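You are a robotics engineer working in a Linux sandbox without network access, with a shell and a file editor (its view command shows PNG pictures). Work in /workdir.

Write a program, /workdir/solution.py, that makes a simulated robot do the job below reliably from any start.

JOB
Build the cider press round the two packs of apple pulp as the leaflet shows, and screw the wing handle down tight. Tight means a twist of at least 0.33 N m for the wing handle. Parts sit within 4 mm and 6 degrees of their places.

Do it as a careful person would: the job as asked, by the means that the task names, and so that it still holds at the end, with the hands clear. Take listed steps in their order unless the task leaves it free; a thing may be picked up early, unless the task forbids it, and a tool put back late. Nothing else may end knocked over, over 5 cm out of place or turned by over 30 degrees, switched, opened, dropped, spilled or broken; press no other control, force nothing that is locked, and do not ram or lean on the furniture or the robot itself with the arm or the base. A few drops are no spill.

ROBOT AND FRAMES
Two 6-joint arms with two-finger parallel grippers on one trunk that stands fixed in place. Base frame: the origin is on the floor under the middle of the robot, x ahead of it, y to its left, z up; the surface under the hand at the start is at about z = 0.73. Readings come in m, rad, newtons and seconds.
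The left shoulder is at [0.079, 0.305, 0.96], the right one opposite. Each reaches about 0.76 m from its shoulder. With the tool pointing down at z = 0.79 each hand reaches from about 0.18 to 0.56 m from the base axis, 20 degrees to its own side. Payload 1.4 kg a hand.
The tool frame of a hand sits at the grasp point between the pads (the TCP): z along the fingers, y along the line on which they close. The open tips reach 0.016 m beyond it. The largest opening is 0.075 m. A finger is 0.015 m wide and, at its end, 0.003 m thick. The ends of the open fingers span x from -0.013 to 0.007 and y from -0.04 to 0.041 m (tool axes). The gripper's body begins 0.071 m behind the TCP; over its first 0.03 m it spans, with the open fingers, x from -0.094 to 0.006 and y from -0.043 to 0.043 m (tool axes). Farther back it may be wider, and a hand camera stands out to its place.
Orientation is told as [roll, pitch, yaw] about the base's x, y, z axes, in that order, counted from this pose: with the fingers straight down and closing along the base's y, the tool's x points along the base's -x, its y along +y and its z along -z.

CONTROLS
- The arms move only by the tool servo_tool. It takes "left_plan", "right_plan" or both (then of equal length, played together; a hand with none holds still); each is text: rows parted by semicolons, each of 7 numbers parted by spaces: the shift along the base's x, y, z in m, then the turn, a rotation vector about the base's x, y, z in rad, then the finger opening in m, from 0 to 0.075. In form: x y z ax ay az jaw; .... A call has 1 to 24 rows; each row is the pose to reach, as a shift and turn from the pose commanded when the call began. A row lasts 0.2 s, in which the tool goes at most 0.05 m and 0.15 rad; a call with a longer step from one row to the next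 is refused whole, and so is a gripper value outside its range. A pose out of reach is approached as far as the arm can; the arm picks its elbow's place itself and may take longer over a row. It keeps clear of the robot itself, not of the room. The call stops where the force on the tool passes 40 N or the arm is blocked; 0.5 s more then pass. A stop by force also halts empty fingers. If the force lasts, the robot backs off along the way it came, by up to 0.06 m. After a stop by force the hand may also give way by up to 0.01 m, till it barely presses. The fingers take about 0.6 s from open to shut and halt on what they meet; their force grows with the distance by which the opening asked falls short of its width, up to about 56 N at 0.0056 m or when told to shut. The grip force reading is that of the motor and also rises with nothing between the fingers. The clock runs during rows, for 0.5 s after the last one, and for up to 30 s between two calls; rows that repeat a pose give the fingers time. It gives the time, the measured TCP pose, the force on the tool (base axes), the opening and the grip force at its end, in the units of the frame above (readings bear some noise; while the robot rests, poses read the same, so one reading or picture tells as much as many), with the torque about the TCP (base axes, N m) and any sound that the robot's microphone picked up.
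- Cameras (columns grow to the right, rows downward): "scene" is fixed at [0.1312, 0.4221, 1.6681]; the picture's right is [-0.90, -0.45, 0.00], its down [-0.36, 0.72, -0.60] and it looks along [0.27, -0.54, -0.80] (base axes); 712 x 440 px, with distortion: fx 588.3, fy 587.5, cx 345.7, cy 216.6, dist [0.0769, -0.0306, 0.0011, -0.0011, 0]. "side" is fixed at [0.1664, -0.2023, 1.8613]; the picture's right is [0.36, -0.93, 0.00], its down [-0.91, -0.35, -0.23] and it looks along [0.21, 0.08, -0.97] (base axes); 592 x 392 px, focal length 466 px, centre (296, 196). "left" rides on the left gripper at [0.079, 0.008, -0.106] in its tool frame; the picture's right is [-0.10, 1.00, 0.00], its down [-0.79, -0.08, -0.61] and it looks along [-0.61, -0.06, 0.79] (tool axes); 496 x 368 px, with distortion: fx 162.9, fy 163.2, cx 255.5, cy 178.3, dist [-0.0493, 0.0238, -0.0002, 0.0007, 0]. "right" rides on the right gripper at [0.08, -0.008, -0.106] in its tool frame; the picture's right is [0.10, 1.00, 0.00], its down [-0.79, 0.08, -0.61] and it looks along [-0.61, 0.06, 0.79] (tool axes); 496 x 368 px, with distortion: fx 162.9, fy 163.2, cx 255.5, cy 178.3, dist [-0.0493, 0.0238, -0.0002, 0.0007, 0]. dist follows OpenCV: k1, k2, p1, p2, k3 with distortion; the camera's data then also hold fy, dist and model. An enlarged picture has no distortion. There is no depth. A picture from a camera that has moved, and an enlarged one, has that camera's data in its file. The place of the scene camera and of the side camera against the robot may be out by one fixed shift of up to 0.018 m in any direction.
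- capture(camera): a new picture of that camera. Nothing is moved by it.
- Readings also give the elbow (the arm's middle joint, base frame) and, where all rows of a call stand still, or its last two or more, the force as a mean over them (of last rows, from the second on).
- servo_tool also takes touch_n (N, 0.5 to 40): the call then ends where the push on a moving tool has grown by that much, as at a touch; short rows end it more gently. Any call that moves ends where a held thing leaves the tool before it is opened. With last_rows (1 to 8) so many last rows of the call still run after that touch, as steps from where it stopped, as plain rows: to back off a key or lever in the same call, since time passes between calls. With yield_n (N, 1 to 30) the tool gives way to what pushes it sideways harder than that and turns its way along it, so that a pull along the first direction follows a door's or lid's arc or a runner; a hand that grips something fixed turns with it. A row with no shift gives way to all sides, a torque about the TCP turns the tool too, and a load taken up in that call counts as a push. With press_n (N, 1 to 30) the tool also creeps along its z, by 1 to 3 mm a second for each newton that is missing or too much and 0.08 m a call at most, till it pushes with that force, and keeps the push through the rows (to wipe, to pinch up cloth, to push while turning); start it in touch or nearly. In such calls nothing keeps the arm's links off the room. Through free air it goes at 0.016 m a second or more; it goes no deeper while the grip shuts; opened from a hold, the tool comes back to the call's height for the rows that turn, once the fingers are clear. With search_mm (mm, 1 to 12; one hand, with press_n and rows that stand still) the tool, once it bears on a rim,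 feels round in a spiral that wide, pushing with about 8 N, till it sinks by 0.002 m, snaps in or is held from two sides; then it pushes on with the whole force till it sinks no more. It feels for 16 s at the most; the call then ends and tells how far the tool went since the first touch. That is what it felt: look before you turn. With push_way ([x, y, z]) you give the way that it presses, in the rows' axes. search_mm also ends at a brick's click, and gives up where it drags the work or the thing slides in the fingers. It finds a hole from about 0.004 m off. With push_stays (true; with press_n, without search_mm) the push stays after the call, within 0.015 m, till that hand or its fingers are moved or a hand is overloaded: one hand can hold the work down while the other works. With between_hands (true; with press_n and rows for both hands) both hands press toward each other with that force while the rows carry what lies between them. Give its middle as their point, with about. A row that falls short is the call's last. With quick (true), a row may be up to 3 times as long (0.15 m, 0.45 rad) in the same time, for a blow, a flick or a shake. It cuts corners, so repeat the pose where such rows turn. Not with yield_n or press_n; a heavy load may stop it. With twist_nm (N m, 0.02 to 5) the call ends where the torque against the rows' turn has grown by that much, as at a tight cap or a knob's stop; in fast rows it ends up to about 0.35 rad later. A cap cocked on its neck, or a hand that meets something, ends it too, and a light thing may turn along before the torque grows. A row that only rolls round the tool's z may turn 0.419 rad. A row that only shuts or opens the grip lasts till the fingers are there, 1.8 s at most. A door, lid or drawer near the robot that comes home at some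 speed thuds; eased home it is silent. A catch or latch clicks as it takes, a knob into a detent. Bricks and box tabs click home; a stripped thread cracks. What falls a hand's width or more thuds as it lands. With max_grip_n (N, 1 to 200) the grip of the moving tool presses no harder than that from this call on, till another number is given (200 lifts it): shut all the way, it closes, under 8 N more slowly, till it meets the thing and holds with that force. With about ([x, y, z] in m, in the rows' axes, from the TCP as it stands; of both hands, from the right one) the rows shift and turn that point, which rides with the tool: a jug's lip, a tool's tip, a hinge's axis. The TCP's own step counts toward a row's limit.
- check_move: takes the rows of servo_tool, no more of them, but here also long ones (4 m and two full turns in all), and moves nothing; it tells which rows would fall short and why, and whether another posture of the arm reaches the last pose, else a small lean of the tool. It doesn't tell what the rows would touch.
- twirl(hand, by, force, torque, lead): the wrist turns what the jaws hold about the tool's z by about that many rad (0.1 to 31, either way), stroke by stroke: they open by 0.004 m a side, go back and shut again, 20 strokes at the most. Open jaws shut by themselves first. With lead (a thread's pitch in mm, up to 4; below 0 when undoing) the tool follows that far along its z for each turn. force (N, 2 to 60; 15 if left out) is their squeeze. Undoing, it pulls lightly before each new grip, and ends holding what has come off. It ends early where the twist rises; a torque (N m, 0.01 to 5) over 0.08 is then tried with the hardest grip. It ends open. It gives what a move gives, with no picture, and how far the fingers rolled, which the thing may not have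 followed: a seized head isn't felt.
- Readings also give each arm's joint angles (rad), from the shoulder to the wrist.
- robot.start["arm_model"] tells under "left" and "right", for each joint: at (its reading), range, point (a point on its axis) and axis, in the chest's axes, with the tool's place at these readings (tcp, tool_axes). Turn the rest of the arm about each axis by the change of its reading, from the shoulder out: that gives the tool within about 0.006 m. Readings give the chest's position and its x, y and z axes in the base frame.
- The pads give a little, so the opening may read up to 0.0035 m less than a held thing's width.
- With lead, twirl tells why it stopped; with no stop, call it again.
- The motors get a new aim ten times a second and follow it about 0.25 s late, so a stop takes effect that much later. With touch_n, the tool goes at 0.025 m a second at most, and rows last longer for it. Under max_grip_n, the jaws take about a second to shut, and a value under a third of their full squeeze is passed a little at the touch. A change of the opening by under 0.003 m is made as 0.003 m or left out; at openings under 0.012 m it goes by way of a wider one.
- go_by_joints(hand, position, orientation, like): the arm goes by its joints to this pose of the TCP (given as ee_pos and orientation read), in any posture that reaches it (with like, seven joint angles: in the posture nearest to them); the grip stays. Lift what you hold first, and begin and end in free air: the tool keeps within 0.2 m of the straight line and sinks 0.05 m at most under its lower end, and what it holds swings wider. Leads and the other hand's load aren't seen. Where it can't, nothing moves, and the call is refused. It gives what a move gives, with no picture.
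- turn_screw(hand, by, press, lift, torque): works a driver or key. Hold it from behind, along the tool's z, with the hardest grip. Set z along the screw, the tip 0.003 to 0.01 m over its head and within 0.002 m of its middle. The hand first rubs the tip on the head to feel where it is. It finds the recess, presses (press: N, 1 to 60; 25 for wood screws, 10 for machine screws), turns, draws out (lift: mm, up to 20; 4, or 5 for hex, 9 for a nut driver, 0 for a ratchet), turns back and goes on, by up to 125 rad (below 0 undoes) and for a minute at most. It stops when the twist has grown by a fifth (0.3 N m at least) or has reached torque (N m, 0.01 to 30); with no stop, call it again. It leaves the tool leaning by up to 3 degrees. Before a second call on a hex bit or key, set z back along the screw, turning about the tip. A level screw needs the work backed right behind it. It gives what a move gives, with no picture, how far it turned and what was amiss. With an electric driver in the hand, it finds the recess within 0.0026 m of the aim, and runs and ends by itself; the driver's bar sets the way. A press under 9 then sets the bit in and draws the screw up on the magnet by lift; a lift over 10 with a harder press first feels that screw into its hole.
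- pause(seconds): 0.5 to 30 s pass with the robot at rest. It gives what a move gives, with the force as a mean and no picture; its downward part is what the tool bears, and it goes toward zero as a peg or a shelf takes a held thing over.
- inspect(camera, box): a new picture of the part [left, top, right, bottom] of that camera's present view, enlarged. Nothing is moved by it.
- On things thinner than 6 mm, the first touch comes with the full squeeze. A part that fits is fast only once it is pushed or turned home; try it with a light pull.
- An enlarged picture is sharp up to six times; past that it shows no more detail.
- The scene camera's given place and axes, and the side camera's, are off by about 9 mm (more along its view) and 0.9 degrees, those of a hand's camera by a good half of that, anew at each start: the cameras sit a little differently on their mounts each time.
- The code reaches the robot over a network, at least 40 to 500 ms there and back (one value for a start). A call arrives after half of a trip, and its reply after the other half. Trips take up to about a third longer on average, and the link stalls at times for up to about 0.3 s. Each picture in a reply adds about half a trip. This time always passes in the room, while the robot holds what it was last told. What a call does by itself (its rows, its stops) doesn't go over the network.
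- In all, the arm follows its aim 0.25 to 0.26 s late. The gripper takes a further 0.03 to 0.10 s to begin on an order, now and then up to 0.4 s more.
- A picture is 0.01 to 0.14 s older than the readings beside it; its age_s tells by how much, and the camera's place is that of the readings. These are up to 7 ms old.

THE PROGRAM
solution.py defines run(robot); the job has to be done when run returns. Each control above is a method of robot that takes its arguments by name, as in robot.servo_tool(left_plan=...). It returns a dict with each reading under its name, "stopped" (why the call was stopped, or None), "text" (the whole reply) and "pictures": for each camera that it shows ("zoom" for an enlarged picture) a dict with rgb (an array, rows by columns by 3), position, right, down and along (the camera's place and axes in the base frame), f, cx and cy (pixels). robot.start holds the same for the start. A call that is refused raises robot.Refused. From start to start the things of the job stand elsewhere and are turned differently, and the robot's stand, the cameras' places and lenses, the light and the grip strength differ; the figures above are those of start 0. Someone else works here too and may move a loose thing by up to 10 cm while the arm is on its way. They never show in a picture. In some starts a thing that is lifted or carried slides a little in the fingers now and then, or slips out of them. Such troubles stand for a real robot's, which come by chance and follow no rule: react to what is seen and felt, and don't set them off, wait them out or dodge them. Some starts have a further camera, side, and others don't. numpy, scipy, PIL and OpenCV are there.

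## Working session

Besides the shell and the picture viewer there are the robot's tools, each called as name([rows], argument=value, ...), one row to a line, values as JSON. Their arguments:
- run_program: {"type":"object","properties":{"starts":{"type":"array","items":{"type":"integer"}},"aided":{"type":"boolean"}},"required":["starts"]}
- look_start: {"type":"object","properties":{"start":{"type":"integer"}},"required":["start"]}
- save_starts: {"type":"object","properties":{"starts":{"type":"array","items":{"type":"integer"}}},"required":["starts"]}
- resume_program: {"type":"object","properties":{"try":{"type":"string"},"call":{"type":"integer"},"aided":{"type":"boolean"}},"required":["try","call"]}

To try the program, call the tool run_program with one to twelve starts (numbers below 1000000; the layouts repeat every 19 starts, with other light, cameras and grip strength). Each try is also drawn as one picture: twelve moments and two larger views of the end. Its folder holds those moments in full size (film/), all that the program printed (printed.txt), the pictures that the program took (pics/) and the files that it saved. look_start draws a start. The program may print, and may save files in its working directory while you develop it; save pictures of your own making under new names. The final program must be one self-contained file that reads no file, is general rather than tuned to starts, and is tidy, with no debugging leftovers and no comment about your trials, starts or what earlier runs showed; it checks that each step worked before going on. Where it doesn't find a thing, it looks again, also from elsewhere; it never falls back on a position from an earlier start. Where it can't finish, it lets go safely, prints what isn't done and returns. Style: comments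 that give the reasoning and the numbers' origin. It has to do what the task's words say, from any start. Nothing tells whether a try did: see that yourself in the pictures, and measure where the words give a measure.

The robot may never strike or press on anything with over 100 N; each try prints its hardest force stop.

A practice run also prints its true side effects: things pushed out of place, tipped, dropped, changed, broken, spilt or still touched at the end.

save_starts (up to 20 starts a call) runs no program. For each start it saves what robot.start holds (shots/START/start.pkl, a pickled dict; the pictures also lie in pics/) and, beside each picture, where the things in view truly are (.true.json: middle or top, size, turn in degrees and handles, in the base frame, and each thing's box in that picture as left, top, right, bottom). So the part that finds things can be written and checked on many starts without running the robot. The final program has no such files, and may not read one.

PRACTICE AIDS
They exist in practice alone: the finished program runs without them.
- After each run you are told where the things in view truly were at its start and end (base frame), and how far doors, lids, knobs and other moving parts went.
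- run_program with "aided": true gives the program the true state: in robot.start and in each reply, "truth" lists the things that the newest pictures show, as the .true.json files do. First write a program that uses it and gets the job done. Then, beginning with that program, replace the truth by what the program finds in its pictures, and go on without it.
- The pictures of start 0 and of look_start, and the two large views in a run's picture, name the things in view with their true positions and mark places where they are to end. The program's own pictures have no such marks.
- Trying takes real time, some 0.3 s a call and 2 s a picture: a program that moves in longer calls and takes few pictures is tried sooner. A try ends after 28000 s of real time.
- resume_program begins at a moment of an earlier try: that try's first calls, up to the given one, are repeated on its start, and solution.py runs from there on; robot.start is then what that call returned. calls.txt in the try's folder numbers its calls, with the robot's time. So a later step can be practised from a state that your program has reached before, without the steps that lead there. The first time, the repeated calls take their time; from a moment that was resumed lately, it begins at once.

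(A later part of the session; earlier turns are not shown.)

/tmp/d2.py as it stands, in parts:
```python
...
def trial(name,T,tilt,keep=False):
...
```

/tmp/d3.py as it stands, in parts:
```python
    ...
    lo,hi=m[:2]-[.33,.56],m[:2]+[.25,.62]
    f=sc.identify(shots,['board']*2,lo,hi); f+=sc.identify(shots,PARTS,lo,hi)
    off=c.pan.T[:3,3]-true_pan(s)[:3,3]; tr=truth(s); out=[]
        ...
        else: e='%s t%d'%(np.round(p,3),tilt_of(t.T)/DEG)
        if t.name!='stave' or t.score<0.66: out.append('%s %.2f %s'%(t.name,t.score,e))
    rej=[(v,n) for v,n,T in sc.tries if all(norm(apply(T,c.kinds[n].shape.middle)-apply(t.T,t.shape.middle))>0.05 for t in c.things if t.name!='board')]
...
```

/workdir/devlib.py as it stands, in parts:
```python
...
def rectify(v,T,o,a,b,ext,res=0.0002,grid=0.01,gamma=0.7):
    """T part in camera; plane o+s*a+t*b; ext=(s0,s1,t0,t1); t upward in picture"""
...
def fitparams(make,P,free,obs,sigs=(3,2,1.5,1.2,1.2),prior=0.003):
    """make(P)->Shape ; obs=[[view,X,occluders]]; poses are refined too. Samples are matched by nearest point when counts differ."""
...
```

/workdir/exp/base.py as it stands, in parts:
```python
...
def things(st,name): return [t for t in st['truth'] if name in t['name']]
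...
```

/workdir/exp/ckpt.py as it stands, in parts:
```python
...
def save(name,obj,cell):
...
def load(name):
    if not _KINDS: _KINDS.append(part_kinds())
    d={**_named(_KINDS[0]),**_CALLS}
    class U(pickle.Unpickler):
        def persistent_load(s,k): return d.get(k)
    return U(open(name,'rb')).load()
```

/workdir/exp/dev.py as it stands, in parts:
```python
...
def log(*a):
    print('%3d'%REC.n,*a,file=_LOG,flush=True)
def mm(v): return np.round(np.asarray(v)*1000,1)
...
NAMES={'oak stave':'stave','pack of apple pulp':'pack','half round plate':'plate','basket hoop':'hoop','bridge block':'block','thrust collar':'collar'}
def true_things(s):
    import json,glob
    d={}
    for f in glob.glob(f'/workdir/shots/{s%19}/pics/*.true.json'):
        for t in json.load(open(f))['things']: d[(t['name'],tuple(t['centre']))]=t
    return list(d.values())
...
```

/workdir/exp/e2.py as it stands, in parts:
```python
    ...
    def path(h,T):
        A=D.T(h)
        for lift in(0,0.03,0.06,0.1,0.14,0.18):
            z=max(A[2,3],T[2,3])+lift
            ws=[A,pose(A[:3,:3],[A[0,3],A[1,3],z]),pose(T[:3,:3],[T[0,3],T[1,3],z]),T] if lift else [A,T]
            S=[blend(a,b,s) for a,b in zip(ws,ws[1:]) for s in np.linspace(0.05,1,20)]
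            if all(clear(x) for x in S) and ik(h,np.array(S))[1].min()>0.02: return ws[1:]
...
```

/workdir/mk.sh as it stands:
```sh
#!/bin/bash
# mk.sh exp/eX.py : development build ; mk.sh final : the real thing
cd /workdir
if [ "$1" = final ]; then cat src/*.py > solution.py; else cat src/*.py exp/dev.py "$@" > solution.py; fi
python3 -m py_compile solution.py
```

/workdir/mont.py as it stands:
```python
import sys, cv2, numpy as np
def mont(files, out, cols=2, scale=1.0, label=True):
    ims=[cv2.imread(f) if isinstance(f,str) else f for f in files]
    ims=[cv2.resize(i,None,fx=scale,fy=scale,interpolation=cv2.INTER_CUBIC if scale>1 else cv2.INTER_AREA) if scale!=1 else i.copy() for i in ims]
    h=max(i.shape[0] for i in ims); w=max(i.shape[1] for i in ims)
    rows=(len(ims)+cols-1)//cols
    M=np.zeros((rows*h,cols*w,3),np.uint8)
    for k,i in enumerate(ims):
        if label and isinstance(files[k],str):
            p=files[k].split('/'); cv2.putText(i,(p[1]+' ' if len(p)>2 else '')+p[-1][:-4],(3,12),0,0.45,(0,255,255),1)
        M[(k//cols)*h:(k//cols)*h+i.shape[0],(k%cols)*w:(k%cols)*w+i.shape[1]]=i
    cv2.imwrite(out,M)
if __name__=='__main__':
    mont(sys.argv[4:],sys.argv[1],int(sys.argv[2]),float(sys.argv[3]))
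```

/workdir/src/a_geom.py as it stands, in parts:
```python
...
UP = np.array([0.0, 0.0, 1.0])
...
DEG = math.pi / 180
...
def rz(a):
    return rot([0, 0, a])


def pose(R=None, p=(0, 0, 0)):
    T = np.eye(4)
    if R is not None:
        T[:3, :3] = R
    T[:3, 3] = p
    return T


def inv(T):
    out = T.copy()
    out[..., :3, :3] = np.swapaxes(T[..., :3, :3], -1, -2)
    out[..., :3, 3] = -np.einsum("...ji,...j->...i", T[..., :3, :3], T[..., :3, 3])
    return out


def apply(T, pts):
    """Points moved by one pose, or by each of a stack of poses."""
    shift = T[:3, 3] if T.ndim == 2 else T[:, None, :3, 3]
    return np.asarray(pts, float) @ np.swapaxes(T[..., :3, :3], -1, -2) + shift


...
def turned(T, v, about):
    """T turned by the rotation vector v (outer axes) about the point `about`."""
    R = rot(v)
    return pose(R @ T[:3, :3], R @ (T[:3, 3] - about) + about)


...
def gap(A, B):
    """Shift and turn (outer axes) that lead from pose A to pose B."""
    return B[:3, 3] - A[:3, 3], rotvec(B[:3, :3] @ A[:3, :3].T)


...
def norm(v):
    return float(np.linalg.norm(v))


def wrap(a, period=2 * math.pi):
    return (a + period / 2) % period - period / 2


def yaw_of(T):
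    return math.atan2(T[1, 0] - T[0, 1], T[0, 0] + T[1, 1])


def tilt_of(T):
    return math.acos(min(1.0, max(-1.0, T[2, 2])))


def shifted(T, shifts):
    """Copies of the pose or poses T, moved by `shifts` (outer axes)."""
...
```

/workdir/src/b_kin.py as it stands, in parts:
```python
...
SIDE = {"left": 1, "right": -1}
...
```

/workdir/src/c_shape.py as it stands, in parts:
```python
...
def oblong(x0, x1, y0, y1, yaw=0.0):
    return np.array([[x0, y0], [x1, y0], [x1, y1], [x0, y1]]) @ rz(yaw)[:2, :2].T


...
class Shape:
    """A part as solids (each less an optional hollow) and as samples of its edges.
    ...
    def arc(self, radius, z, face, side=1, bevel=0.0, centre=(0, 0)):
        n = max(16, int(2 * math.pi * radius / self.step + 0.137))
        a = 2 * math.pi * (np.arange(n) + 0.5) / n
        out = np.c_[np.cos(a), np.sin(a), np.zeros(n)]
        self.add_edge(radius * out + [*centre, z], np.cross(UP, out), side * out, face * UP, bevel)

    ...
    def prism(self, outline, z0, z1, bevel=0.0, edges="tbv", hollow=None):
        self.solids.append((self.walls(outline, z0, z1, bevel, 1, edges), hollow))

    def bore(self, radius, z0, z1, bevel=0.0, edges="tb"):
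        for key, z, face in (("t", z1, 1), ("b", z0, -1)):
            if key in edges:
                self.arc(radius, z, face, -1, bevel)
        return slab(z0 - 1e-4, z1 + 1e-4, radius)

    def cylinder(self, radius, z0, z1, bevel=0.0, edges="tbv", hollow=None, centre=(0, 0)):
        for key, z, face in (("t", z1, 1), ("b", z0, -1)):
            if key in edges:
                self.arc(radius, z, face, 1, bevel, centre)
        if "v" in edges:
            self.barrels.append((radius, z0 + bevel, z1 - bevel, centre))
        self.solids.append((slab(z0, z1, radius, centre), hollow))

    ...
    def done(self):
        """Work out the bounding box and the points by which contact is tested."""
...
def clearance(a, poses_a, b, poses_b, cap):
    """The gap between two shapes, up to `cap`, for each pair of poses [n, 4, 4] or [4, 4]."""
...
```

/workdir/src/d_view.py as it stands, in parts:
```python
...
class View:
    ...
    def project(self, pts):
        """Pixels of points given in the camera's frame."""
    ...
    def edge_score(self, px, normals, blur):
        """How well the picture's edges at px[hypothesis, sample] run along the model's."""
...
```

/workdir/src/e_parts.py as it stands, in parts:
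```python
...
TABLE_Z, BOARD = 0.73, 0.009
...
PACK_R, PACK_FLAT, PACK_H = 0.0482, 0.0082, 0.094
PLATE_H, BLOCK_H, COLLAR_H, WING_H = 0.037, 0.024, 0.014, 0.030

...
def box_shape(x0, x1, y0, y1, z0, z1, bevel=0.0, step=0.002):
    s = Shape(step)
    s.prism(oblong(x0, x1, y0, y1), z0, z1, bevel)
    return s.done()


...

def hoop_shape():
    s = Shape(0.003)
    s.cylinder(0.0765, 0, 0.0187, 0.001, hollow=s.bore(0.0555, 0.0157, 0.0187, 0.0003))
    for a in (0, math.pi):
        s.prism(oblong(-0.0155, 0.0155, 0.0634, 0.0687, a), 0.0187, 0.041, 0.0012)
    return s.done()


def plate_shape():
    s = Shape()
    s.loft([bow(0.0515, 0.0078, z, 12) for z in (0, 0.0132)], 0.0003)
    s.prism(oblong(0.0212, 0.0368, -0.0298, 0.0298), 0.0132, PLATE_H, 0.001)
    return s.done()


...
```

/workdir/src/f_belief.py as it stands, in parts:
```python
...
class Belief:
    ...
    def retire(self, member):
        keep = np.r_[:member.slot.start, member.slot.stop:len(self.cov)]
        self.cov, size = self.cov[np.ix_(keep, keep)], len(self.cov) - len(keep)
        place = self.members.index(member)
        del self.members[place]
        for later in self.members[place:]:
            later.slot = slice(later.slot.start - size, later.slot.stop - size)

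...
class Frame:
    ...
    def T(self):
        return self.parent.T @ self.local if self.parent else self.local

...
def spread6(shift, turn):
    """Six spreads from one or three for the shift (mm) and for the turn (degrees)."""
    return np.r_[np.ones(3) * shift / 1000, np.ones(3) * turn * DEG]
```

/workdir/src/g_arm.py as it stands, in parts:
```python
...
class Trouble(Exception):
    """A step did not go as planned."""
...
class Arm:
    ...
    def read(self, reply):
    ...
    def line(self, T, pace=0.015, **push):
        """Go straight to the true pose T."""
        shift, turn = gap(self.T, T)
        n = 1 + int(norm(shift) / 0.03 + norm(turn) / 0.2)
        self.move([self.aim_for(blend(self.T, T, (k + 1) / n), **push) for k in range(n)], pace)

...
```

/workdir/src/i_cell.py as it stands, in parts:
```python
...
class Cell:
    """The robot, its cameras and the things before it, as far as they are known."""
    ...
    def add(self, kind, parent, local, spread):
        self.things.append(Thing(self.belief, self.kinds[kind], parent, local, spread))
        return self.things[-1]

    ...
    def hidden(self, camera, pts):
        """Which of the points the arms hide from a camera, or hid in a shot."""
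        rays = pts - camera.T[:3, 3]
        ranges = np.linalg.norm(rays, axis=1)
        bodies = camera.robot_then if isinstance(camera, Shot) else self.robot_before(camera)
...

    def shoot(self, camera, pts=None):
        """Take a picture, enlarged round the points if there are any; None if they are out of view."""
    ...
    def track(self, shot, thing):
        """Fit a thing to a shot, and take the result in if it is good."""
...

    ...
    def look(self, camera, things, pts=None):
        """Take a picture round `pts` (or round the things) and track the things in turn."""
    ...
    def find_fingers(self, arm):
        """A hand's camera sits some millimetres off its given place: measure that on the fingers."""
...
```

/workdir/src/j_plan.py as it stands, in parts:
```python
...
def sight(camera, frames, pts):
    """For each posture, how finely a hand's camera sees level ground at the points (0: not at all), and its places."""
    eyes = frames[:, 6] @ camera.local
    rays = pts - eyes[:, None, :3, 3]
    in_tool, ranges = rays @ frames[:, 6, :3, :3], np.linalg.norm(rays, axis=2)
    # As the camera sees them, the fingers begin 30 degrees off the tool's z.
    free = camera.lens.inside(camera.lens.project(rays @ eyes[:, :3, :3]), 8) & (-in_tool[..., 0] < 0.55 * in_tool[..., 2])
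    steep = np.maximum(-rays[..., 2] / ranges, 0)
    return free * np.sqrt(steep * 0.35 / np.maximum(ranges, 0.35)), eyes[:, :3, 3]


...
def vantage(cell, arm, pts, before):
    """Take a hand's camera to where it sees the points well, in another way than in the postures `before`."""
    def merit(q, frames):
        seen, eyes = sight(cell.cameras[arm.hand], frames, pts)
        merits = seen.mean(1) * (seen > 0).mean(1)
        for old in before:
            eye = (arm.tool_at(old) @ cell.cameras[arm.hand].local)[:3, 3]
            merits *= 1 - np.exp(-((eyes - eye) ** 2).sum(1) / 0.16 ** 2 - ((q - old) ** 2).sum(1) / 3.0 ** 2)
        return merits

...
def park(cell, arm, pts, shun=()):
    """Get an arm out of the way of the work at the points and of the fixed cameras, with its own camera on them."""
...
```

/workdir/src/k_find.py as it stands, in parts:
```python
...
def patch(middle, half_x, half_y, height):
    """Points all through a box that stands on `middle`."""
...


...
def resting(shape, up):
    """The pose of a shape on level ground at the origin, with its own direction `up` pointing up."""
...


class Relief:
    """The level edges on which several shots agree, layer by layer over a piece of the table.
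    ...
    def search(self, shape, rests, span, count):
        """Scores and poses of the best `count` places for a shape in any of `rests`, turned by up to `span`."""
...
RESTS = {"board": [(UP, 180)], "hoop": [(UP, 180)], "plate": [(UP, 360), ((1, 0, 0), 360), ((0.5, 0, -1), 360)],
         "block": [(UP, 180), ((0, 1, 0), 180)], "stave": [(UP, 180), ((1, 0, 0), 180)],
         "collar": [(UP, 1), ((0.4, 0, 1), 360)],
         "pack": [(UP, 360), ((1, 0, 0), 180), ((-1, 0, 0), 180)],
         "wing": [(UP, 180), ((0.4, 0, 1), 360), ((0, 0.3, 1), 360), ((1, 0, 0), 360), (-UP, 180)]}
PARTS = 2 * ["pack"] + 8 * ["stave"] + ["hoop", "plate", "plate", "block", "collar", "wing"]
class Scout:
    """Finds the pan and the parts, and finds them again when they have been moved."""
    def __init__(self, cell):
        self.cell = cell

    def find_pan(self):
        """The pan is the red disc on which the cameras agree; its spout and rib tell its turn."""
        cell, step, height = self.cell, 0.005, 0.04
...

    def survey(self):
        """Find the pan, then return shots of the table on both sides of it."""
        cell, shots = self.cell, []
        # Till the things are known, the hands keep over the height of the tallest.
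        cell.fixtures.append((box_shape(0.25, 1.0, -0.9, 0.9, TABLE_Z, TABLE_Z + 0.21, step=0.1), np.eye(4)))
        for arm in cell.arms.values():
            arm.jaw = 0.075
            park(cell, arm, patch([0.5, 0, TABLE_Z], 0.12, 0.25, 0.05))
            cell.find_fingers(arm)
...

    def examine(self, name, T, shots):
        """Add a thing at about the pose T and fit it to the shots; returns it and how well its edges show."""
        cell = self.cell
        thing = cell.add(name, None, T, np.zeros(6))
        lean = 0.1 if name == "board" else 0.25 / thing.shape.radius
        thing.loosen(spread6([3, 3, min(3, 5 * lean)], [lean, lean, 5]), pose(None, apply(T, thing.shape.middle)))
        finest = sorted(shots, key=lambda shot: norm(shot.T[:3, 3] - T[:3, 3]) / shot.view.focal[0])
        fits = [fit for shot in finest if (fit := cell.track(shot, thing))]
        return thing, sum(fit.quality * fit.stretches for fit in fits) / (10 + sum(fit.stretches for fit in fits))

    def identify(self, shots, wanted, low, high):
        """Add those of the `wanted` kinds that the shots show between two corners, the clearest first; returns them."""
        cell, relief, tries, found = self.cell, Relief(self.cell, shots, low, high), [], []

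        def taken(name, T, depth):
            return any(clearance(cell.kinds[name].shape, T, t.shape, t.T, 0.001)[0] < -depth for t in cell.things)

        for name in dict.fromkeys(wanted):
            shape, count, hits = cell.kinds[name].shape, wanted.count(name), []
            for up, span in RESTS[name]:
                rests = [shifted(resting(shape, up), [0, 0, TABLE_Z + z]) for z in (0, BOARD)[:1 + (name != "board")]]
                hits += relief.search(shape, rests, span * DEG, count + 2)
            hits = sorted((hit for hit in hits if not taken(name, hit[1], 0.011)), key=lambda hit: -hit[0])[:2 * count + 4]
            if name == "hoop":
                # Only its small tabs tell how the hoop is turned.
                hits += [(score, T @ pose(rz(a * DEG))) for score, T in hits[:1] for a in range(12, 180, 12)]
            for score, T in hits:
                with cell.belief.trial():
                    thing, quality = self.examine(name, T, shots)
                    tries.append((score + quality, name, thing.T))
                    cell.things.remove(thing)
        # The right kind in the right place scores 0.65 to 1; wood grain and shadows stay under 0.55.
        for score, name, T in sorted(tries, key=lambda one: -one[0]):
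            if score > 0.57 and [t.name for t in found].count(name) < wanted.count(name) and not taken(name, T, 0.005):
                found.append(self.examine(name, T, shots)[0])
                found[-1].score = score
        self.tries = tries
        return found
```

View /tmp/m.png

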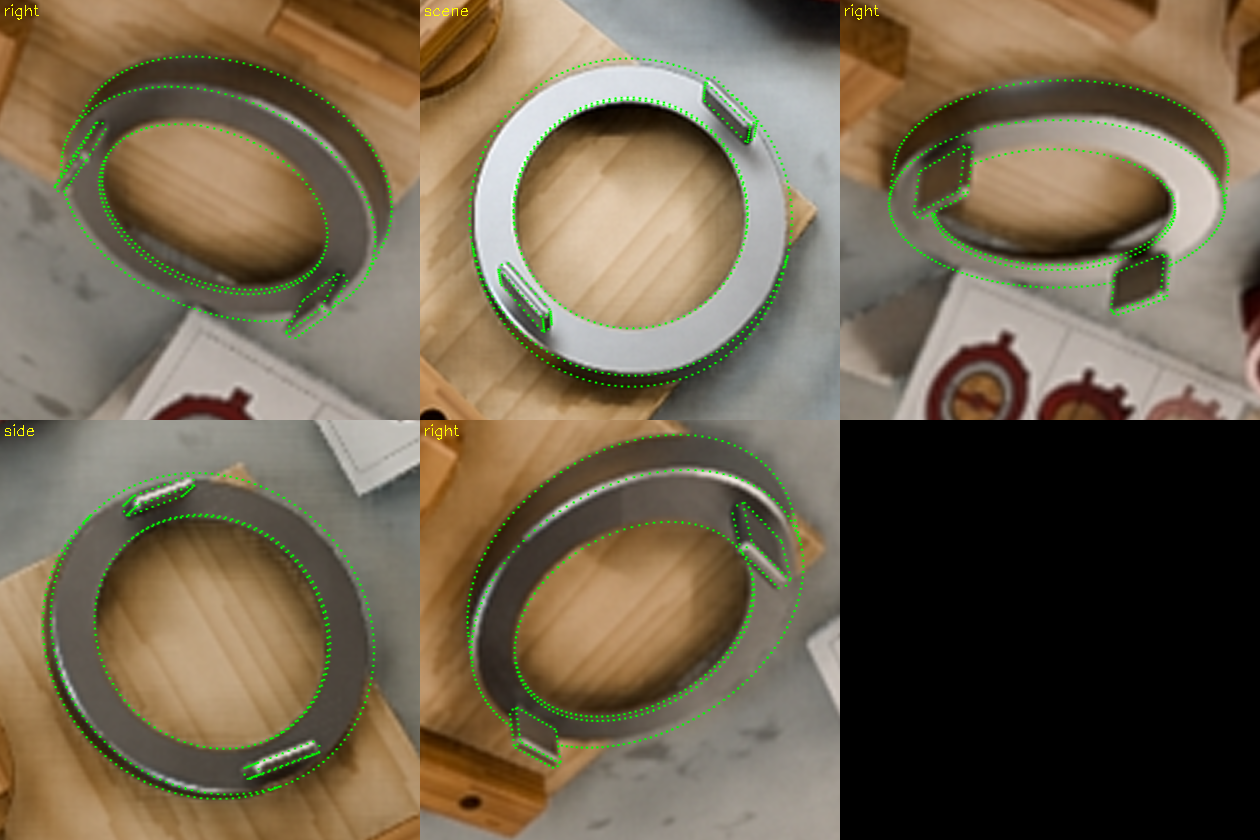

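```bash
cd /workdir && cat > /tmp/h1.py <<'EOF'
import sys; sys.path.insert(0,'/workdir')
from devlib import *
sys.path.insert(0,'/tmp')
def make(P):
    s = Shape(0.003)
    s.arc(P['Rt'], P['t'], 1, 1, P['bev'])
    s.arc(0.0765, 0, -1, 1, 0.0003)
    s.cylinder(P['Rt'], 0, P['t'], 0.001, edges="", hollow=s.bore(P['bore'], P['lip'], P['t'], 0.0003))
    for a in (0, math.pi):
        s.prism(oblong(-P['hw'], P['hw'], P['y0'], P['y1'], a), P['t'], 0.041, 0.0012)
    return s.done()
P=dict(Rt=0.0745,t=0.0187,bev=0.001,bore=0.0555,lip=0.0157,hw=0.0155,y0=0.0634,y1=0.0687)
obs=[];keep=[]
for s in (0,4,10,13,17):
    c,shots=load(glob.glob(f'runs/012_start{s}/survey.pkl')[0]); m=c.pan.T[:3,3]; sc=Scout(c)
    c.kinds['hoop'].shape=make(P)
    f=sc.identify(shots[5:],['hoop'],m[:2]-[.1,.4],m[:2]+[.25,-.1]); h=f[0]; print(s,h.score,h.T[:3,3],tilt_of(h.T)/DEG,yaw_of(h.T)/DEG)
    for sh in shots[5:]: obs.append([sh.view,inv(sh.T)@h.T,[]])
P=fitparams(make,P,['Rt','t','bore','lip','hw','y0','y1'],obs)
P=fitparams(make,P,['Rt','t','bore','lip','hw','y0','y1'],obs)
ims=[]
for k in (0,1,7,21):
    v,X,_=obs[k]
    a=math.atan2(*(inv(X)[:2,3][::-1]))+np.pi/2
    e=np.array([math.cos(a),math.sin(a),0])
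    ims.append(rectify(v,X,[0,0,0],e,UP,(0.04,0.09,-0.02,0.04),res=0.00017))
cv2.imwrite('/tmp/m.png',np.hstack(ims))
EOF
python3 /tmp/h1.py
```

```text
0 0.9308505962219571 [ 0.5771 -0.4801  0.7352] 0.855060798221896 0.35169164023865307
4 0.9104063321222905 [ 0.5622 -0.2188  0.7336] 1.2234269190021587 179.2411011341284
10 0.9390416413012443 [ 0.5501 -0.4648  0.7348] 0.4641431155551718 2.165898249060202
13 0.8640606482818156 [ 0.5786 -0.054   0.7342] 0.5959577229847092 -179.23171960417204
17 0.8669664949778648 [ 0.5261 -0.298   0.735 ] 1.4236241154669949 176.81531773406385
Rt=75.7(0.2) t=16.8(0.2) bore=55.0(0.1) lip=16.4(0.3) hw=15.9(0.2) y0=64.2(0.2) y1=68.1(0.2) q 0.699
Rt=76.0(0.2) t=17.2(0.2) bore=55.2(0.1) lip=16.8(0.3) hw=16.1(0.2) y0=64.9(0.2) y1=68.4(0.2) q 0.702
```

View /tmp/m.png

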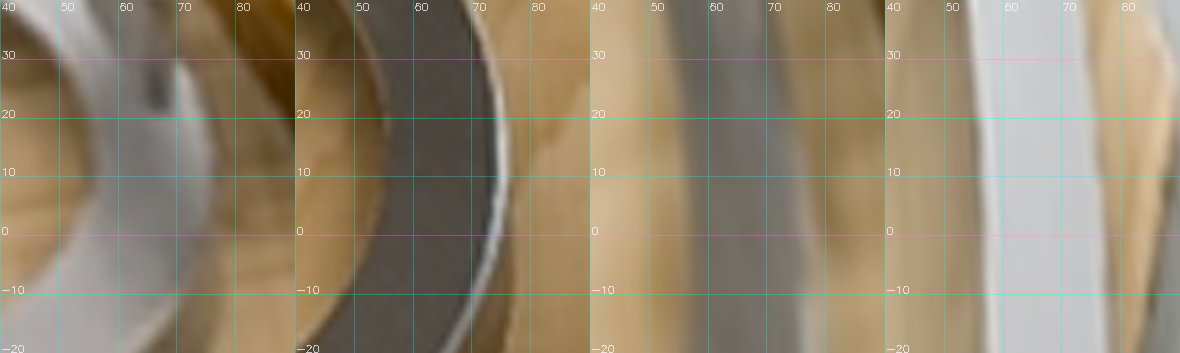

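```bash
cd /workdir && cat > /tmp/h2.py <<'EOF'
import sys; sys.path.insert(0,'/workdir')
from devlib import *
rs=np.arange(0.048,0.083,0.0005); zs=np.arange(-0.008,0.03,0.0005); a=np.linspace(0,2*np.pi,120,False); maps=[]
for s in (0,4,10,13,17):
    c,shots=load(glob.glob(f'runs/012_start{s}/survey.pkl')[0]); m=c.pan.T[:3,3]; sc=Scout(c)
    lo,hi=m[:2]-[.3,.55],m[:2]+[.25,-.05]
    b=sc.identify(shots[5:],['board'],lo,hi)[0]
    f=sc.identify(shots[5:],['plate','plate','block','collar','wing'],lo,hi)
    c.things.remove(b); h=sc.identify(shots[5:],['hoop'],lo,hi)[0]
    z0=np.mean([t.T[2,3] for t in f if t.name in('plate','block')]); print(s,b.T[2,3]+BOARD,[round(t.T[2,3],4) for t in f],h.T[2,3])
    R,Z=np.meshgrid(rs,zs); M=0
    for sh in shots[5:]:
        P=np.stack([R[...,None]*np.cos(a),R[...,None]*np.sin(a),Z[...,None]+0*a],-1).reshape(-1,len(a),3)+[*h.T[:2,3],b.T[2,3]+BOARD]
        px=sh.view.project(apply(inv(sh.T),P)); t=np.roll(px,-1,1)-np.roll(px,1,1); n=t[...,::-1]*[-1,1]/np.linalg.norm(t,axis=2,keepdims=True)
        M=M+sh.view.edge_score(px,n,0.5).mean(1).reshape(R.shape)
    maps.append(M)
ims=[]
for M in maps[:2]+[sum(maps)/5]:
    im=cv2.applyColorMap(cv2.resize(np.clip(M[::-1]/M.max()*255,0,255).astype(np.uint8),None,fx=6,fy=6),cv2.COLORMAP_JET)
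    for r in range(50,83,5): x=int((r-48)*12+3); cv2.line(im,(x,0),(x,999),(255,255,255),1); cv2.putText(im,str(r),(x+2,12),0,0.4,(255,255,255))
    for z in range(-5,30,5): y=int((29.5-z)*12+3); cv2.line(im,(0,y),(999,y),(255,255,255),1); cv2.putText(im,str(z),(2,y-2),0,0.4,(255,255,255))
    ims.append(im)
cv2.imwrite('/tmp/m.png',np.hstack(ims))
EOF
python3 /tmp/h2.py
```

```text
0 0.7376305759331508 [np.float64(0.7378), np.float64(0.7369), np.float64(0.7369), np.float64(0.7359), np.float64(0.7376)] 0.7351921222958854
4 0.7372507767477295 [np.float64(0.7374), np.float64(0.7367), np.float64(0.7371), np.float64(0.7353), np.float64(0.7366)] 0.73418678185824
10 0.737875180008301 [np.float64(0.738), np.float64(0.7366), np.float64(0.7364), np.float64(0.7382), np.float64(0.7384)] 0.729751626617542
13 0.7373829598493707 [np.float64(0.7386), np.float64(0.738), np.float64(0.7384), np.float64(0.7372), np.float64(0.7352)] 0.734841800212014
17 0.7378975643700559 [np.float64(0.7371), np.float64(0.7379), np.float64(0.7366), np.float64(0.7379), np.float64(0.7438)] 0.7345919476681704
```

View /tmp/m.png

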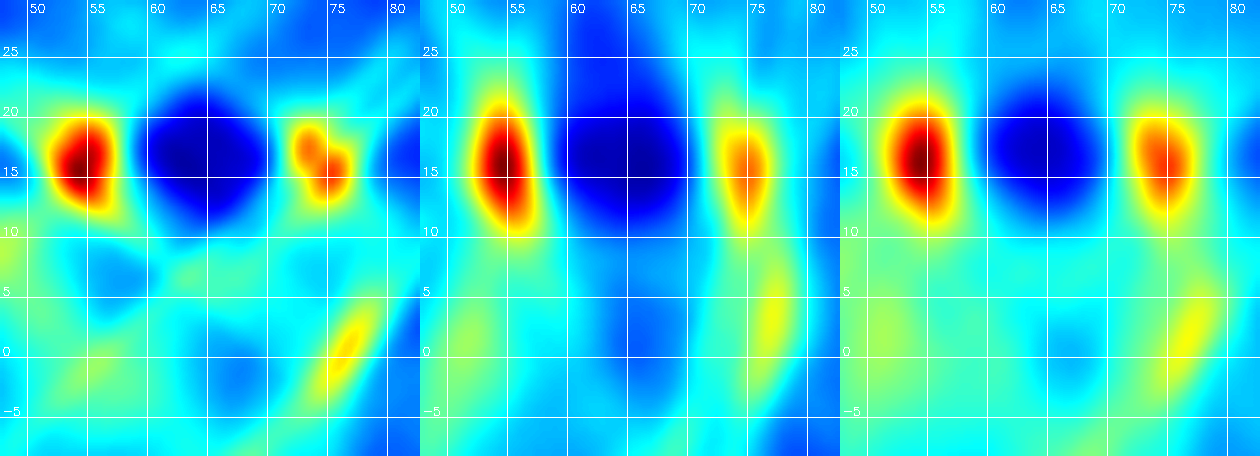

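```bash
cd /workdir && python3 - <<'EOF'
p='src/e_parts.py'; s=open(p).read()
old=s[s.index('def hoop_shape():'):s.index('def plate_shape():')]
new='''def hoop_shape():
    """A skirt that goes round the staves, a lip that rests on them, and two tabs."""
    s = Shape(0.003)
    s.arc(0.0765, 0, -1)
    s.cylinder(0.076, 0, 0.018, 0.003, "tv", s.bore(0.0548, HOOP_LIP, 0.018, 0.0003))
    for a in (0, math.pi):
        s.prism(oblong(-0.0158, 0.0158, 0.0638, 0.0684, a), 0.018, 0.041, 0.0012)
    return s.done()


'''
s=s.replace(old,new).replace('PLATE_H, BLOCK_H, COLLAR_H, WING_H = 0.037, 0.024, 0.014, 0.030','HOOP_LIP, PLATE_H, BLOCK_H, COLLAR_H, WING_H = 0.015, 0.037, 0.024, 0.014, 0.030')
open(p,'w').write(s)

p='src/k_find.py'; s=open(p).read()
old=s[s.index('    def identify(self'):]
new='''    def overlaps(self, name, T, depth):
        """Whether a thing at T would reach into one that is known."""
        shape = self.cell.kinds[name].shape
        return any(clearance(shape, T, t.shape, t.T, 0.001)[0] < -depth
                   or (t.name == name and norm(apply(T, shape.middle) - apply(t.T, shape.middle)) < 0.4 * shape.radius)
                   for t in self.cell.things)

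    def identify(self, shots, wanted, low, high, enough):
        """Add those of the `wanted` kinds that the shots show between two corners with a score of `enough`.

        The right kind in the right place scores 0.7 to 1, wood grain and shadows under 0.65. Each
        thing found sharpens what is known of the cameras, so the search is repeated for the rest.
        Returns the things, and the places of the best candidates that fell short.
        """
        cell, relief, tries, found, doubts = self.cell, Relief(self.cell, shots, low, high), [], [], []
        for name in dict.fromkeys(wanted):
            shape, count, hits = cell.kinds[name].shape, wanted.count(name), []
            for up, span in RESTS[name]:
                rests = [shifted(resting(shape, up), [0, 0, TABLE_Z + z]) for z in (0, BOARD)[:1 + (name != "board")]]
                hits += relief.search(shape, rests, span * DEG, count + 4)
            hits = sorted((hit for hit in hits if not self.overlaps(name, hit[1], 0.011)), key=lambda hit: -hit[0])
            hits = hits[:count + 7]
            if name == "hoop":
                # Only its small tabs tell how the hoop is turned.
                hits += [(score, T @ pose(rz(a * DEG))) for score, T in hits[:1] for a in range(12, 180, 12)]
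            for score, T in hits:
                with cell.belief.trial():
                    thing, quality = self.examine(name, T, shots)
                    # Standing staves hide each other, and any two long edges pass for a lying one.
                    bias = (0.12 if T[2, 2] > 0.5 else -0.08) * (name == "stave")
                    tries.append((score + quality + bias, name, thing.T))
                    cell.things.remove(thing)
        wanted = list(wanted)
        for score, name, T in sorted(tries, key=lambda one: -one[0]):
            if name in wanted and not self.overlaps(name, T, 0.006):
                if score >= enough:
                    found.append(self.examine(name, T, shots)[0])
                    found[-1].score = score
                    wanted.remove(name)
                else:
                    doubts.append(apply(T, cell.kinds[name].shape.middle))
        if found and wanted:
            more, doubts = self.identify(shots, wanted, low, high, enough)
            found += more
        return found, doubts
'''
s=s.replace(old,new)
open(p,'w').write(s)
s=open('/tmp/d3.py').read()
s=s.replace("f=sc.identify(shots,['board']*2,lo,hi); f+=sc.identify(shots,PARTS,lo,hi)","f=sc.identify(shots,['board']*2,lo,hi,0.7)[0]; g,db=sc.identify(shots,PARTS,lo,hi,0.72); f+=g")
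s=s[:s.index("    rej=")]+"    print(s,len(f),'%.0fs'%(time.time()-t0),' | '.join(out),np.round(db[:2],3))\n"
s=s.replace('t.score<0.66','t.score<0.75')
open('/tmp/d3.py','w').write(s)
EOF
(python3 /tmp/d3.py 0 4 7 > /tmp/o1 2>&1 &  python3 /tmp/d3.py 10 13 17 >/tmp/o2 2>&1; wait); cat /tmp/o1 /tmp/o2 | cut -c1-700
```

```text
0 17 35s board 0.91 [ 0.508 -0.509  0.733] t0 | board 0.90 [0.503 0.078 0.734] t0 | pack 1.08 d1 y41/-138 t89/90 | plate 0.92 d1 y0/0 t2/0 | block 0.92 d2 y0/0 t0/0 | hoop 0.91 d2 y0/0 t0/0 | plate 0.87 d1 y0/0 t2/0 | collar 0.82 d2 y13/47 t21/21 | wing 0.75 [ 0.384 -0.479  0.752] t2 | stave 0.75 d3 y-2/-3 t3/0 | pack 0.83 d1 y35/-129 t90/90 [[ 0.371  0.026  0.735]
 [ 0.418 -0.568  0.734]]
4 17 30s board 0.89 [ 0.494 -0.248  0.733] t0 | board 0.77 [0.507 0.34  0.733] t0 | pack 0.97 d1 y152/-27 t90/90 | hoop 0.92 d1 y0/0 t1/0 | block 0.84 d1 y0/0 t1/0 | plate 0.84 d1 y0/0 t2/0 | plate 0.84 d1 y-1/0 t3/0 | pack 0.81 d2 y-49/-50 t0/0 | collar 0.80 d1 y0/-74 t24/28 | wing 0.78 [ 0.346 -0.163  0.752] t1 | stave 0.75 d1 y2/3 t0/0 [[ 0.446 -0.189  0.733]
 [ 0.38   0.275  0.734]]
7 16 42s board 0.91 [ 0.463 -0.133  0.734] t0 | block 0.88 d1 y5/5 t1/0 | hoop 0.85 d2 y-175/5 t0/0 | plate 0.84 d1 y4/5 t0/0 | plate 0.84 d1 y4/5 t0/0 | collar 0.81 d1 y-55/43 t1/0 | pack 0.80 d1 y-2/-3 t0/0 | stave 0.75 d1 y-4/-3 t0/0 | stave 0.74 d1 y-3/-3 t2/0 | pack 0.80 d1 y51/-118 t89/90 | wing 0.77 [ 0.308 -0.043  0.754] t5 | stave 0.74 d4 y-1/-3 t5/0 | stave 0.73 d1 y-3/-3 t2/0 [[ 0.421 -0.186  0.746]
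 [ 0.563 -0.209  0.736]]
10 18 31s board 0.91 [ 0.482 -0.498  0.733] t0 | board 0.70 [0.51  0.105 0.733] t0 | hoop 0.94 d0 y2/2 t0/0 | collar 0.89 d2 y-69/-160 t1/0 | plate 0.86 d2 y-1/-1 t2/0 | plate 0.83 d1 y2/2 t3/0 | wing 0.80 [ 0.344 -0.465  0.753] t1 | block 0.80 d1 y2/2 t0/0 | pack 0.75 d2 y-149/-149 t1/0 | stave 0.74 d2 y0/1 t0/0 | pack 0.73 d1 y147/147 t11/12 []
13 17 33s board 0.83 [0.511 0.498 0.734] t0 | board 0.83 [ 0.513 -0.086  0.733] t0 | block 0.97 d2 y0/1 t0/0 | plate 0.91 d2 y-107/-108 t0/0 | hoop 0.89 d1 y0/1 t0/0 | pack 0.87 d1 y1/1 t0/0 | collar 0.86 d2 y-55/-74 t1/0 | plate 0.85 d1 y0/1 t2/0 | wing 0.78 [ 0.347 -0.027  0.749] t23 | stave 0.74 d1 y2/1 t0/0 | stave 0.74 d6 y1/1 t6/0 [[0.388 0.555 0.785]
 [0.389 0.518 0.784]]
17 18 26s board 0.83 [ 0.444 -0.351  0.733] t0 | board 0.81 [0.449 0.247 0.734] t0 | plate 0.91 d2 y2/3 t1/0 | hoop 0.90 d1 y176/177 t0/0 | pack 0.89 d1 y3/3 t0/0 | block 0.89 d2 y2/3 t2/0 | pack 0.87 d2 y46/46 t1/0 | collar 0.85 d3 y-29/-144 t0/0 | plate 0.83 d2 y2/3 t2/0 | wing 0.77 [ 0.265 -0.292  0.744] t90 | stave 0.75 d4 y4/3 t4/0 []
```

```bash
cd /workdir && python3 - <<'EOF'
p='src/k_find.py'; s=open(p).read()
a=s.index('    def survey(self):'); b=s.index('    def examine(self')
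s=s[:a]+'''    def set_out(self):
        """Calibrate arms and cameras, and find the pan, the boards and all the parts."""
        cell = self.cell
        # Till the things are known, the hands keep over the height of the tallest: first the spindle, then the staves.
        cell.fixtures.append((box_shape(0.25, 1.0, -0.9, 0.9, TABLE_Z, TABLE_Z + 0.21, step=0.1), np.eye(4)))
        middle = patch([0.5, 0, TABLE_Z], 0.12, 0.25, 0.05)
        for arm in cell.arms.values():
            arm.jaw = 0.075
            park(cell, arm, middle)
            cell.find_fingers(arm)
        tries = 0
        while not self.find_pan():
            if (tries := tries + 1) > 2:
                raise Trouble("the pan is not to be seen")
            for arm in cell.arms.values():
                vantage(cell, arm, middle, self.before[arm])
        cell.fixtures[-1] = box_shape(0.25, 1.0, -0.9, 0.9, TABLE_Z, TABLE_Z + 0.125, step=0.1), np.eye(4)
        place = pose(None, cell.pan.T[:3, 3] + [0.15, 0, 0])
        leaflet = cell.add("leaflet", None, place, spread6([20, 20, 1], [0.2, 1.5, 4]))
        for camera in cell.cameras.values():
            if camera.parent is None:
                cell.look(camera, [leaflet])
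        self.find(["board", "board"] + PARTS)
        del cell.fixtures[-1]
        staves = np.mean([t.T[:3, 3] for t in cell.things if t.name == "stave"], 0)
        board, turn = min(((t, turn) for t in cell.things if t.name == "board" for turn in t.kind.turns),
                          key=lambda one: norm(apply(one[0].T @ one[1], cell.kinds["rails"].shape.middle) - staves))
        cell.add("rails", board, turn, spread6(0.5, 0.1))

    def views(self, arm, pts, count):
        """Shots of the points from new places of a hand's camera, and from the fixed cameras while nothing hides them."""
        cell, shots, own = self.cell, [], self.cell.cameras[arm.hand]
        fixed = [camera for camera in cell.cameras.values() if camera.parent is None]
        for k in range(count + 1):
            if k < count:
                vantage(cell, arm, pts, self.before[arm])
                # The pan is a mark for where the camera is.
                cell.look(own, [cell.pan])
                shots.append(cell.shoot(own, pts))
            elif fixed:
                park(cell, arm, pts)
            for camera in list(fixed):
                if k == count or cell.hidden(camera, pts).mean() < 0.04:
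                    shots.append(cell.shoot(camera, pts))
                    fixed.remove(camera)
        return [shot for shot in shots if shot]

    def survey(self):
        """Shots of the table on both sides of the pan."""
        cell, shots, middle = self.cell, [], self.cell.pan.T[:3, 3]
        for hand, arm in cell.arms.items():
            shots += self.views(arm, patch(middle + [-0.04, 0.32 * SIDE[hand], 0], 0.22, 0.19, 0.08), 3)
            # Two more postures round the pan complete the arm's calibration.
            pts = patch(middle, 0.15, 0.15, 0.15)
            for _ in range(2):
                vantage(cell, arm, pts, self.before[arm])
                shots.append(cell.shoot(cell.cameras[hand], pts))
                cell.track(shots[-1], cell.pan)
            park(cell, arm, pts)
        return shots

    def find(self, wanted, spot=None):
        """Find things of the wanted kinds, round `spot` or anywhere, looking from ever new places; returns them."""
        cell, shots, found, wanted, visited = self.cell, [], [], list(wanted), []
        middle = cell.pan.T[:2, 3]
        low, high = (middle - [0.35, 0.6], middle + [0.25, 0.65]) if spot is None else (spot[:2] - 0.2, spot[:2] + 0.2)
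        for attempt, enough in enumerate((0.72, 0.72, 0.7, 0.68, 0.66, 0.64)):
            if spot is None:
                low, high = middle - [0.35, 0.6], middle + [0.25, 0.65]
                shots += self.survey()
            else:
                arm, half = cell.arms["left" if spot[1] > 0 else "right"], 0.08 if attempt else 0.15
                shots += self.views(arm, patch([*spot[:2], TABLE_Z], half, half, 0.1), 2)
                visited.append(spot)
            doubts = []
            for group in ([name for name in wanted if (name == "board") == first] for first in (True, False)):
                if group:
                    things, spots = self.identify(shots, group, low, high, enough)
                    found, doubts = found + things, doubts + spots
                    for thing in things:
                        wanted.remove(thing.name)
            if not wanted:
                break
            fresh = [p for p in doubts if all(norm(p - old) > 0.04 for old in visited)]
            spot = fresh[0] if fresh and attempt != 2 else None
        for shot in shots:
            cell.belief.retire(shot)
        if wanted:
            raise Trouble("not to be seen: " + ", ".join(wanted))
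        return found

'''+s[b:]
s=s.replace('''        self.cell = cell

    def find_pan''','''        self.cell = cell
        self.before = {arm: [] for arm in cell.arms.values()}

    def find_pan''')
s=s.replace('''                hits += relief.search(shape, rests, span * DEG, count + 4)
            hits = sorted((hit for hit in hits if not self.overlaps(name, hit[1], 0.011)), key=lambda hit: -hit[0])
            hits = hits[:count + 7]
''','''                best = relief.search(shape, rests, span * DEG, count + 25)
                hits += itertools.islice((hit for hit in best if not self.overlaps(name, hit[1], 0.011)), count + 2)
''')
open(p,'w').write(s)
p='src/j_plan.py'; s=open(p).read()
s=s.replace('''    return free * np.sqrt(steep * 0.35 / np.maximum(ranges, 0.35)), eyes[:, :3, 3]''','''    near = max(0.18, 0.6 * norm(np.ptp(pts, axis=0)))
    return free * np.sqrt(steep * near / np.maximum(ranges, near)), eyes[:, :3, 3]''')
s=s.replace("        for old in before:\n","        for old in [arm.q] + before[-6:]:\n")
open(p,'w').write(s)
EOF
cat > exp/e6.py <<'EOF'
def report(c,s):
    t=[t for t in true_things(s) if 'pan' in t['name']][0]; tr=true_things(s)
    d=gap(pose(rz((t['yaw']+90)*DEG),[*t['centre'][:2],0.73])@pose(None,[0.0125,0,0]),c.pan.T); out=[]
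    for t in c.things:
        p=apply(t.T,t.shape.middle); cand=[u for u in tr if NAMES.get(u['name'])==t.name]
        if cand:
            u=min(cand,key=lambda u:norm(np.array(u['centre'])+d[0]-p)); e=1000*norm((np.array(u['centre'])+d[0]-p)[:2]); ey=wrap(yaw_of(t.T)/DEG-u['yaw']-90,180)
            if e>4.5 or abs(tilt_of(t.T)/DEG-u['tilt'])>5 or (abs(ey)>4 and t.name!='collar' and u['tilt']<45): out.append('%s d%.0f y%d t%d/%d'%(t.name,e,ey,tilt_of(t.T)/DEG,u['tilt']))
        elif t.name=='wing': out.append('wing %s t%d'%(np.round(p,2),tilt_of(t.T)/DEG))
    print('pan off',mm(d[0]),REC.n,'calls',' | '.join(out))
def main(robot,s):
    c=Cell(robot); sc=Scout(c)
    _id=Scout.identify
    def identify(self,shots,wanted,*a):
        r=_id(self,shots,wanted,*a); log('identify',len(shots),wanted,[(t.name,round(t.score,2)) for t in r[0]],np.round(r[1][:3],3).tolist()); return r
    Scout.identify=identify
    Cell.track=_track
    sc.set_out(); report(c,s)
    save('scene.pkl',(c,sc),c)
EOF
./mk.sh exp/e6.py
```

```text
(no output)
```

run_program(starts=[7,13])

```text
start 7: the program ran to its end; ended at 117 s after 58 calls; force stops 0; side effects: none; picture: runs/013_start7/film.png
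truly, at the start (base frame, m): press pan middle [0.461, 0.147, 0.838], turned -83.0 degrees; oak stave middle [0.577, 0.465, 0.796], turned -93.0 degrees; oak stave middle [0.572, 0.375, 0.796], turned -93.0 degrees; oak stave middle [0.522, 0.468, 0.796], turned -93.0 degrees; oak stave middle [0.517, 0.378, 0.796], turned -93.0 degrees; oak stave middle [0.467, 0.471, 0.796], turned -93.0 degrees; oak stave middle [0.462, 0.381, 0.796], turned -93.0 degrees; oak stave middle [0.412, 0.473, 0.796], turned -93.0 degrees; oak stave middle [0.407, 0.384, 0.796], turned -93.0 degrees; pack of apple pulp middle [0.352, 0.488, 0.786], turned -93.0 degrees; half round plate middle [0.406, -0.072, 0.757], turned -85.0 degrees; pack of apple pulp middle [0.269, 0.338, 0.751], turned 152.0 degrees; half round plate middle [0.416, -0.183, 0.757], turned -85.0 degrees; basket hoop middle [0.522, -0.087, 0.759], turned -85.0 degrees; bridge block middle [0.549, -0.198, 0.751], turned -85.0 degrees; thrust collar middle [0.349, -0.184, 0.746], turned -47.0 degrees
truly, at the end (base frame, m): press pan middle [0.461, 0.147, 0.838], turned -83.0 degrees; oak stave middle [0.577, 0.465, 0.796], turned -93.0 degrees; oak stave middle [0.572, 0.375, 0.796], turned -93.0 degrees; oak stave middle [0.522, 0.468, 0.796], turned -93.0 degrees; oak stave middle [0.517, 0.378, 0.796], turned -93.0 degrees; oak stave middle [0.467, 0.471, 0.796], turned -93.0 degrees; oak stave middle [0.462, 0.381, 0.796], turned -93.0 degrees; oak stave middle [0.412, 0.473, 0.796], turned -93.0 degrees; oak stave middle [0.407, 0.384, 0.796], turned -93.0 degrees; pack of apple pulp middle [0.352, 0.488, 0.786], turned -93.0 degrees; half round plate middle [0.406, -0.072, 0.757], turned -85.0 degrees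; pack of apple pulp middle [0.269, 0.338, 0.751], turned 152.0 degrees; half round plate middle [0.416, -0.183, 0.757], turned -85.0 degrees; basket hoop middle [0.522, -0.087, 0.759], turned -85.0 degrees; bridge block middle [0.549, -0.198, 0.751], turned -85.0 degrees; thrust collar middle [0.349, -0.184, 0.746], turned -47.0 degrees
pan off [12.6 -7.7  0.1] 58 calls hoop d3 y44 t0/0 | wing [ 0.31 -0.04  0.75] t3 | stave d7 y0 t12/0 | stave d3 y0 t5/0 | pack d5 y89 t98/90

start 13: the program ran to its end; ended at 111 s after 57 calls; force stops 0; side effects: none; picture: runs/013_start13/film.png
truly, at the start (base frame, m): press pan middle [0.502, 0.196, 0.838], turned -92.0 degrees; oak stave middle [0.63, 0.54, 0.796], turned -89.0 degrees; oak stave middle [0.631, 0.45, 0.796], turned -89.0 degrees; oak stave middle [0.575, 0.539, 0.796], turned -89.0 degrees; oak stave middle [0.576, 0.449, 0.796], turned -89.0 degrees; oak stave middle [0.52, 0.538, 0.796], turned -89.0 degrees; oak stave middle [0.521, 0.448, 0.796], turned -89.0 degrees; oak stave middle [0.465, 0.537, 0.796], turned -89.0 degrees; oak stave middle [0.466, 0.447, 0.796], turned -89.0 degrees; pack of apple pulp middle [0.392, 0.55, 0.786], turned 93.0 degrees; half round plate middle [0.468, -0.033, 0.757], turned -89.0 degrees; pack of apple pulp middle [0.406, 0.435, 0.786], turned -89.0 degrees; half round plate middle [0.442, -0.201, 0.757], turned 162.0 degrees; basket hoop middle [0.582, -0.058, 0.759], turned -89.0 degrees; bridge block middle [0.6, -0.171, 0.751], turned -89.0 degrees; thrust collar middle [0.388, -0.113, 0.746], turned -164.0 degrees
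truly, at the end (base frame, m): press pan middle [0.502, 0.196, 0.838], turned -92.0 degrees; oak stave middle [0.63, 0.54, 0.796], turned -89.0 degrees; oak stave middle [0.631, 0.45, 0.796], turned -89.0 degrees; oak stave middle [0.575, 0.539, 0.796], turned -89.0 degrees; oak stave middle [0.576, 0.449, 0.796], turned -89.0 degrees; oak stave middle [0.52, 0.538, 0.796], turned -89.0 degrees; oak stave middle [0.521, 0.448, 0.796], turned -89.0 degrees; oak stave middle [0.465, 0.537, 0.796], turned -89.0 degrees; oak stave middle [0.466, 0.447, 0.796], turned -89.0 degrees; pack of apple pulp middle [0.392, 0.55, 0.786], turned 93.0 degrees; half round plate middle [0.468, -0.033, 0.757], turned -89.0 degrees; pack of apple pulp middle [0.406, 0.435, 0.786], turned -89.0 degrees; half round plate middle [0.442, -0.201, 0.757], turned 162.0 degrees; basket hoop middle [0.582, -0.058, 0.759], turned -89.0 degrees; bridge block middle [0.6, -0.171, 0.751], turned -89.0 degrees; thrust collar middle [0.388, -0.113, 0.746], turned -164.0 degrees
pan off [-4.2  5.3  0.3] 57 calls stave d5 y1 t4/0 | wing [ 0.35 -0.03  0.75] t23
```

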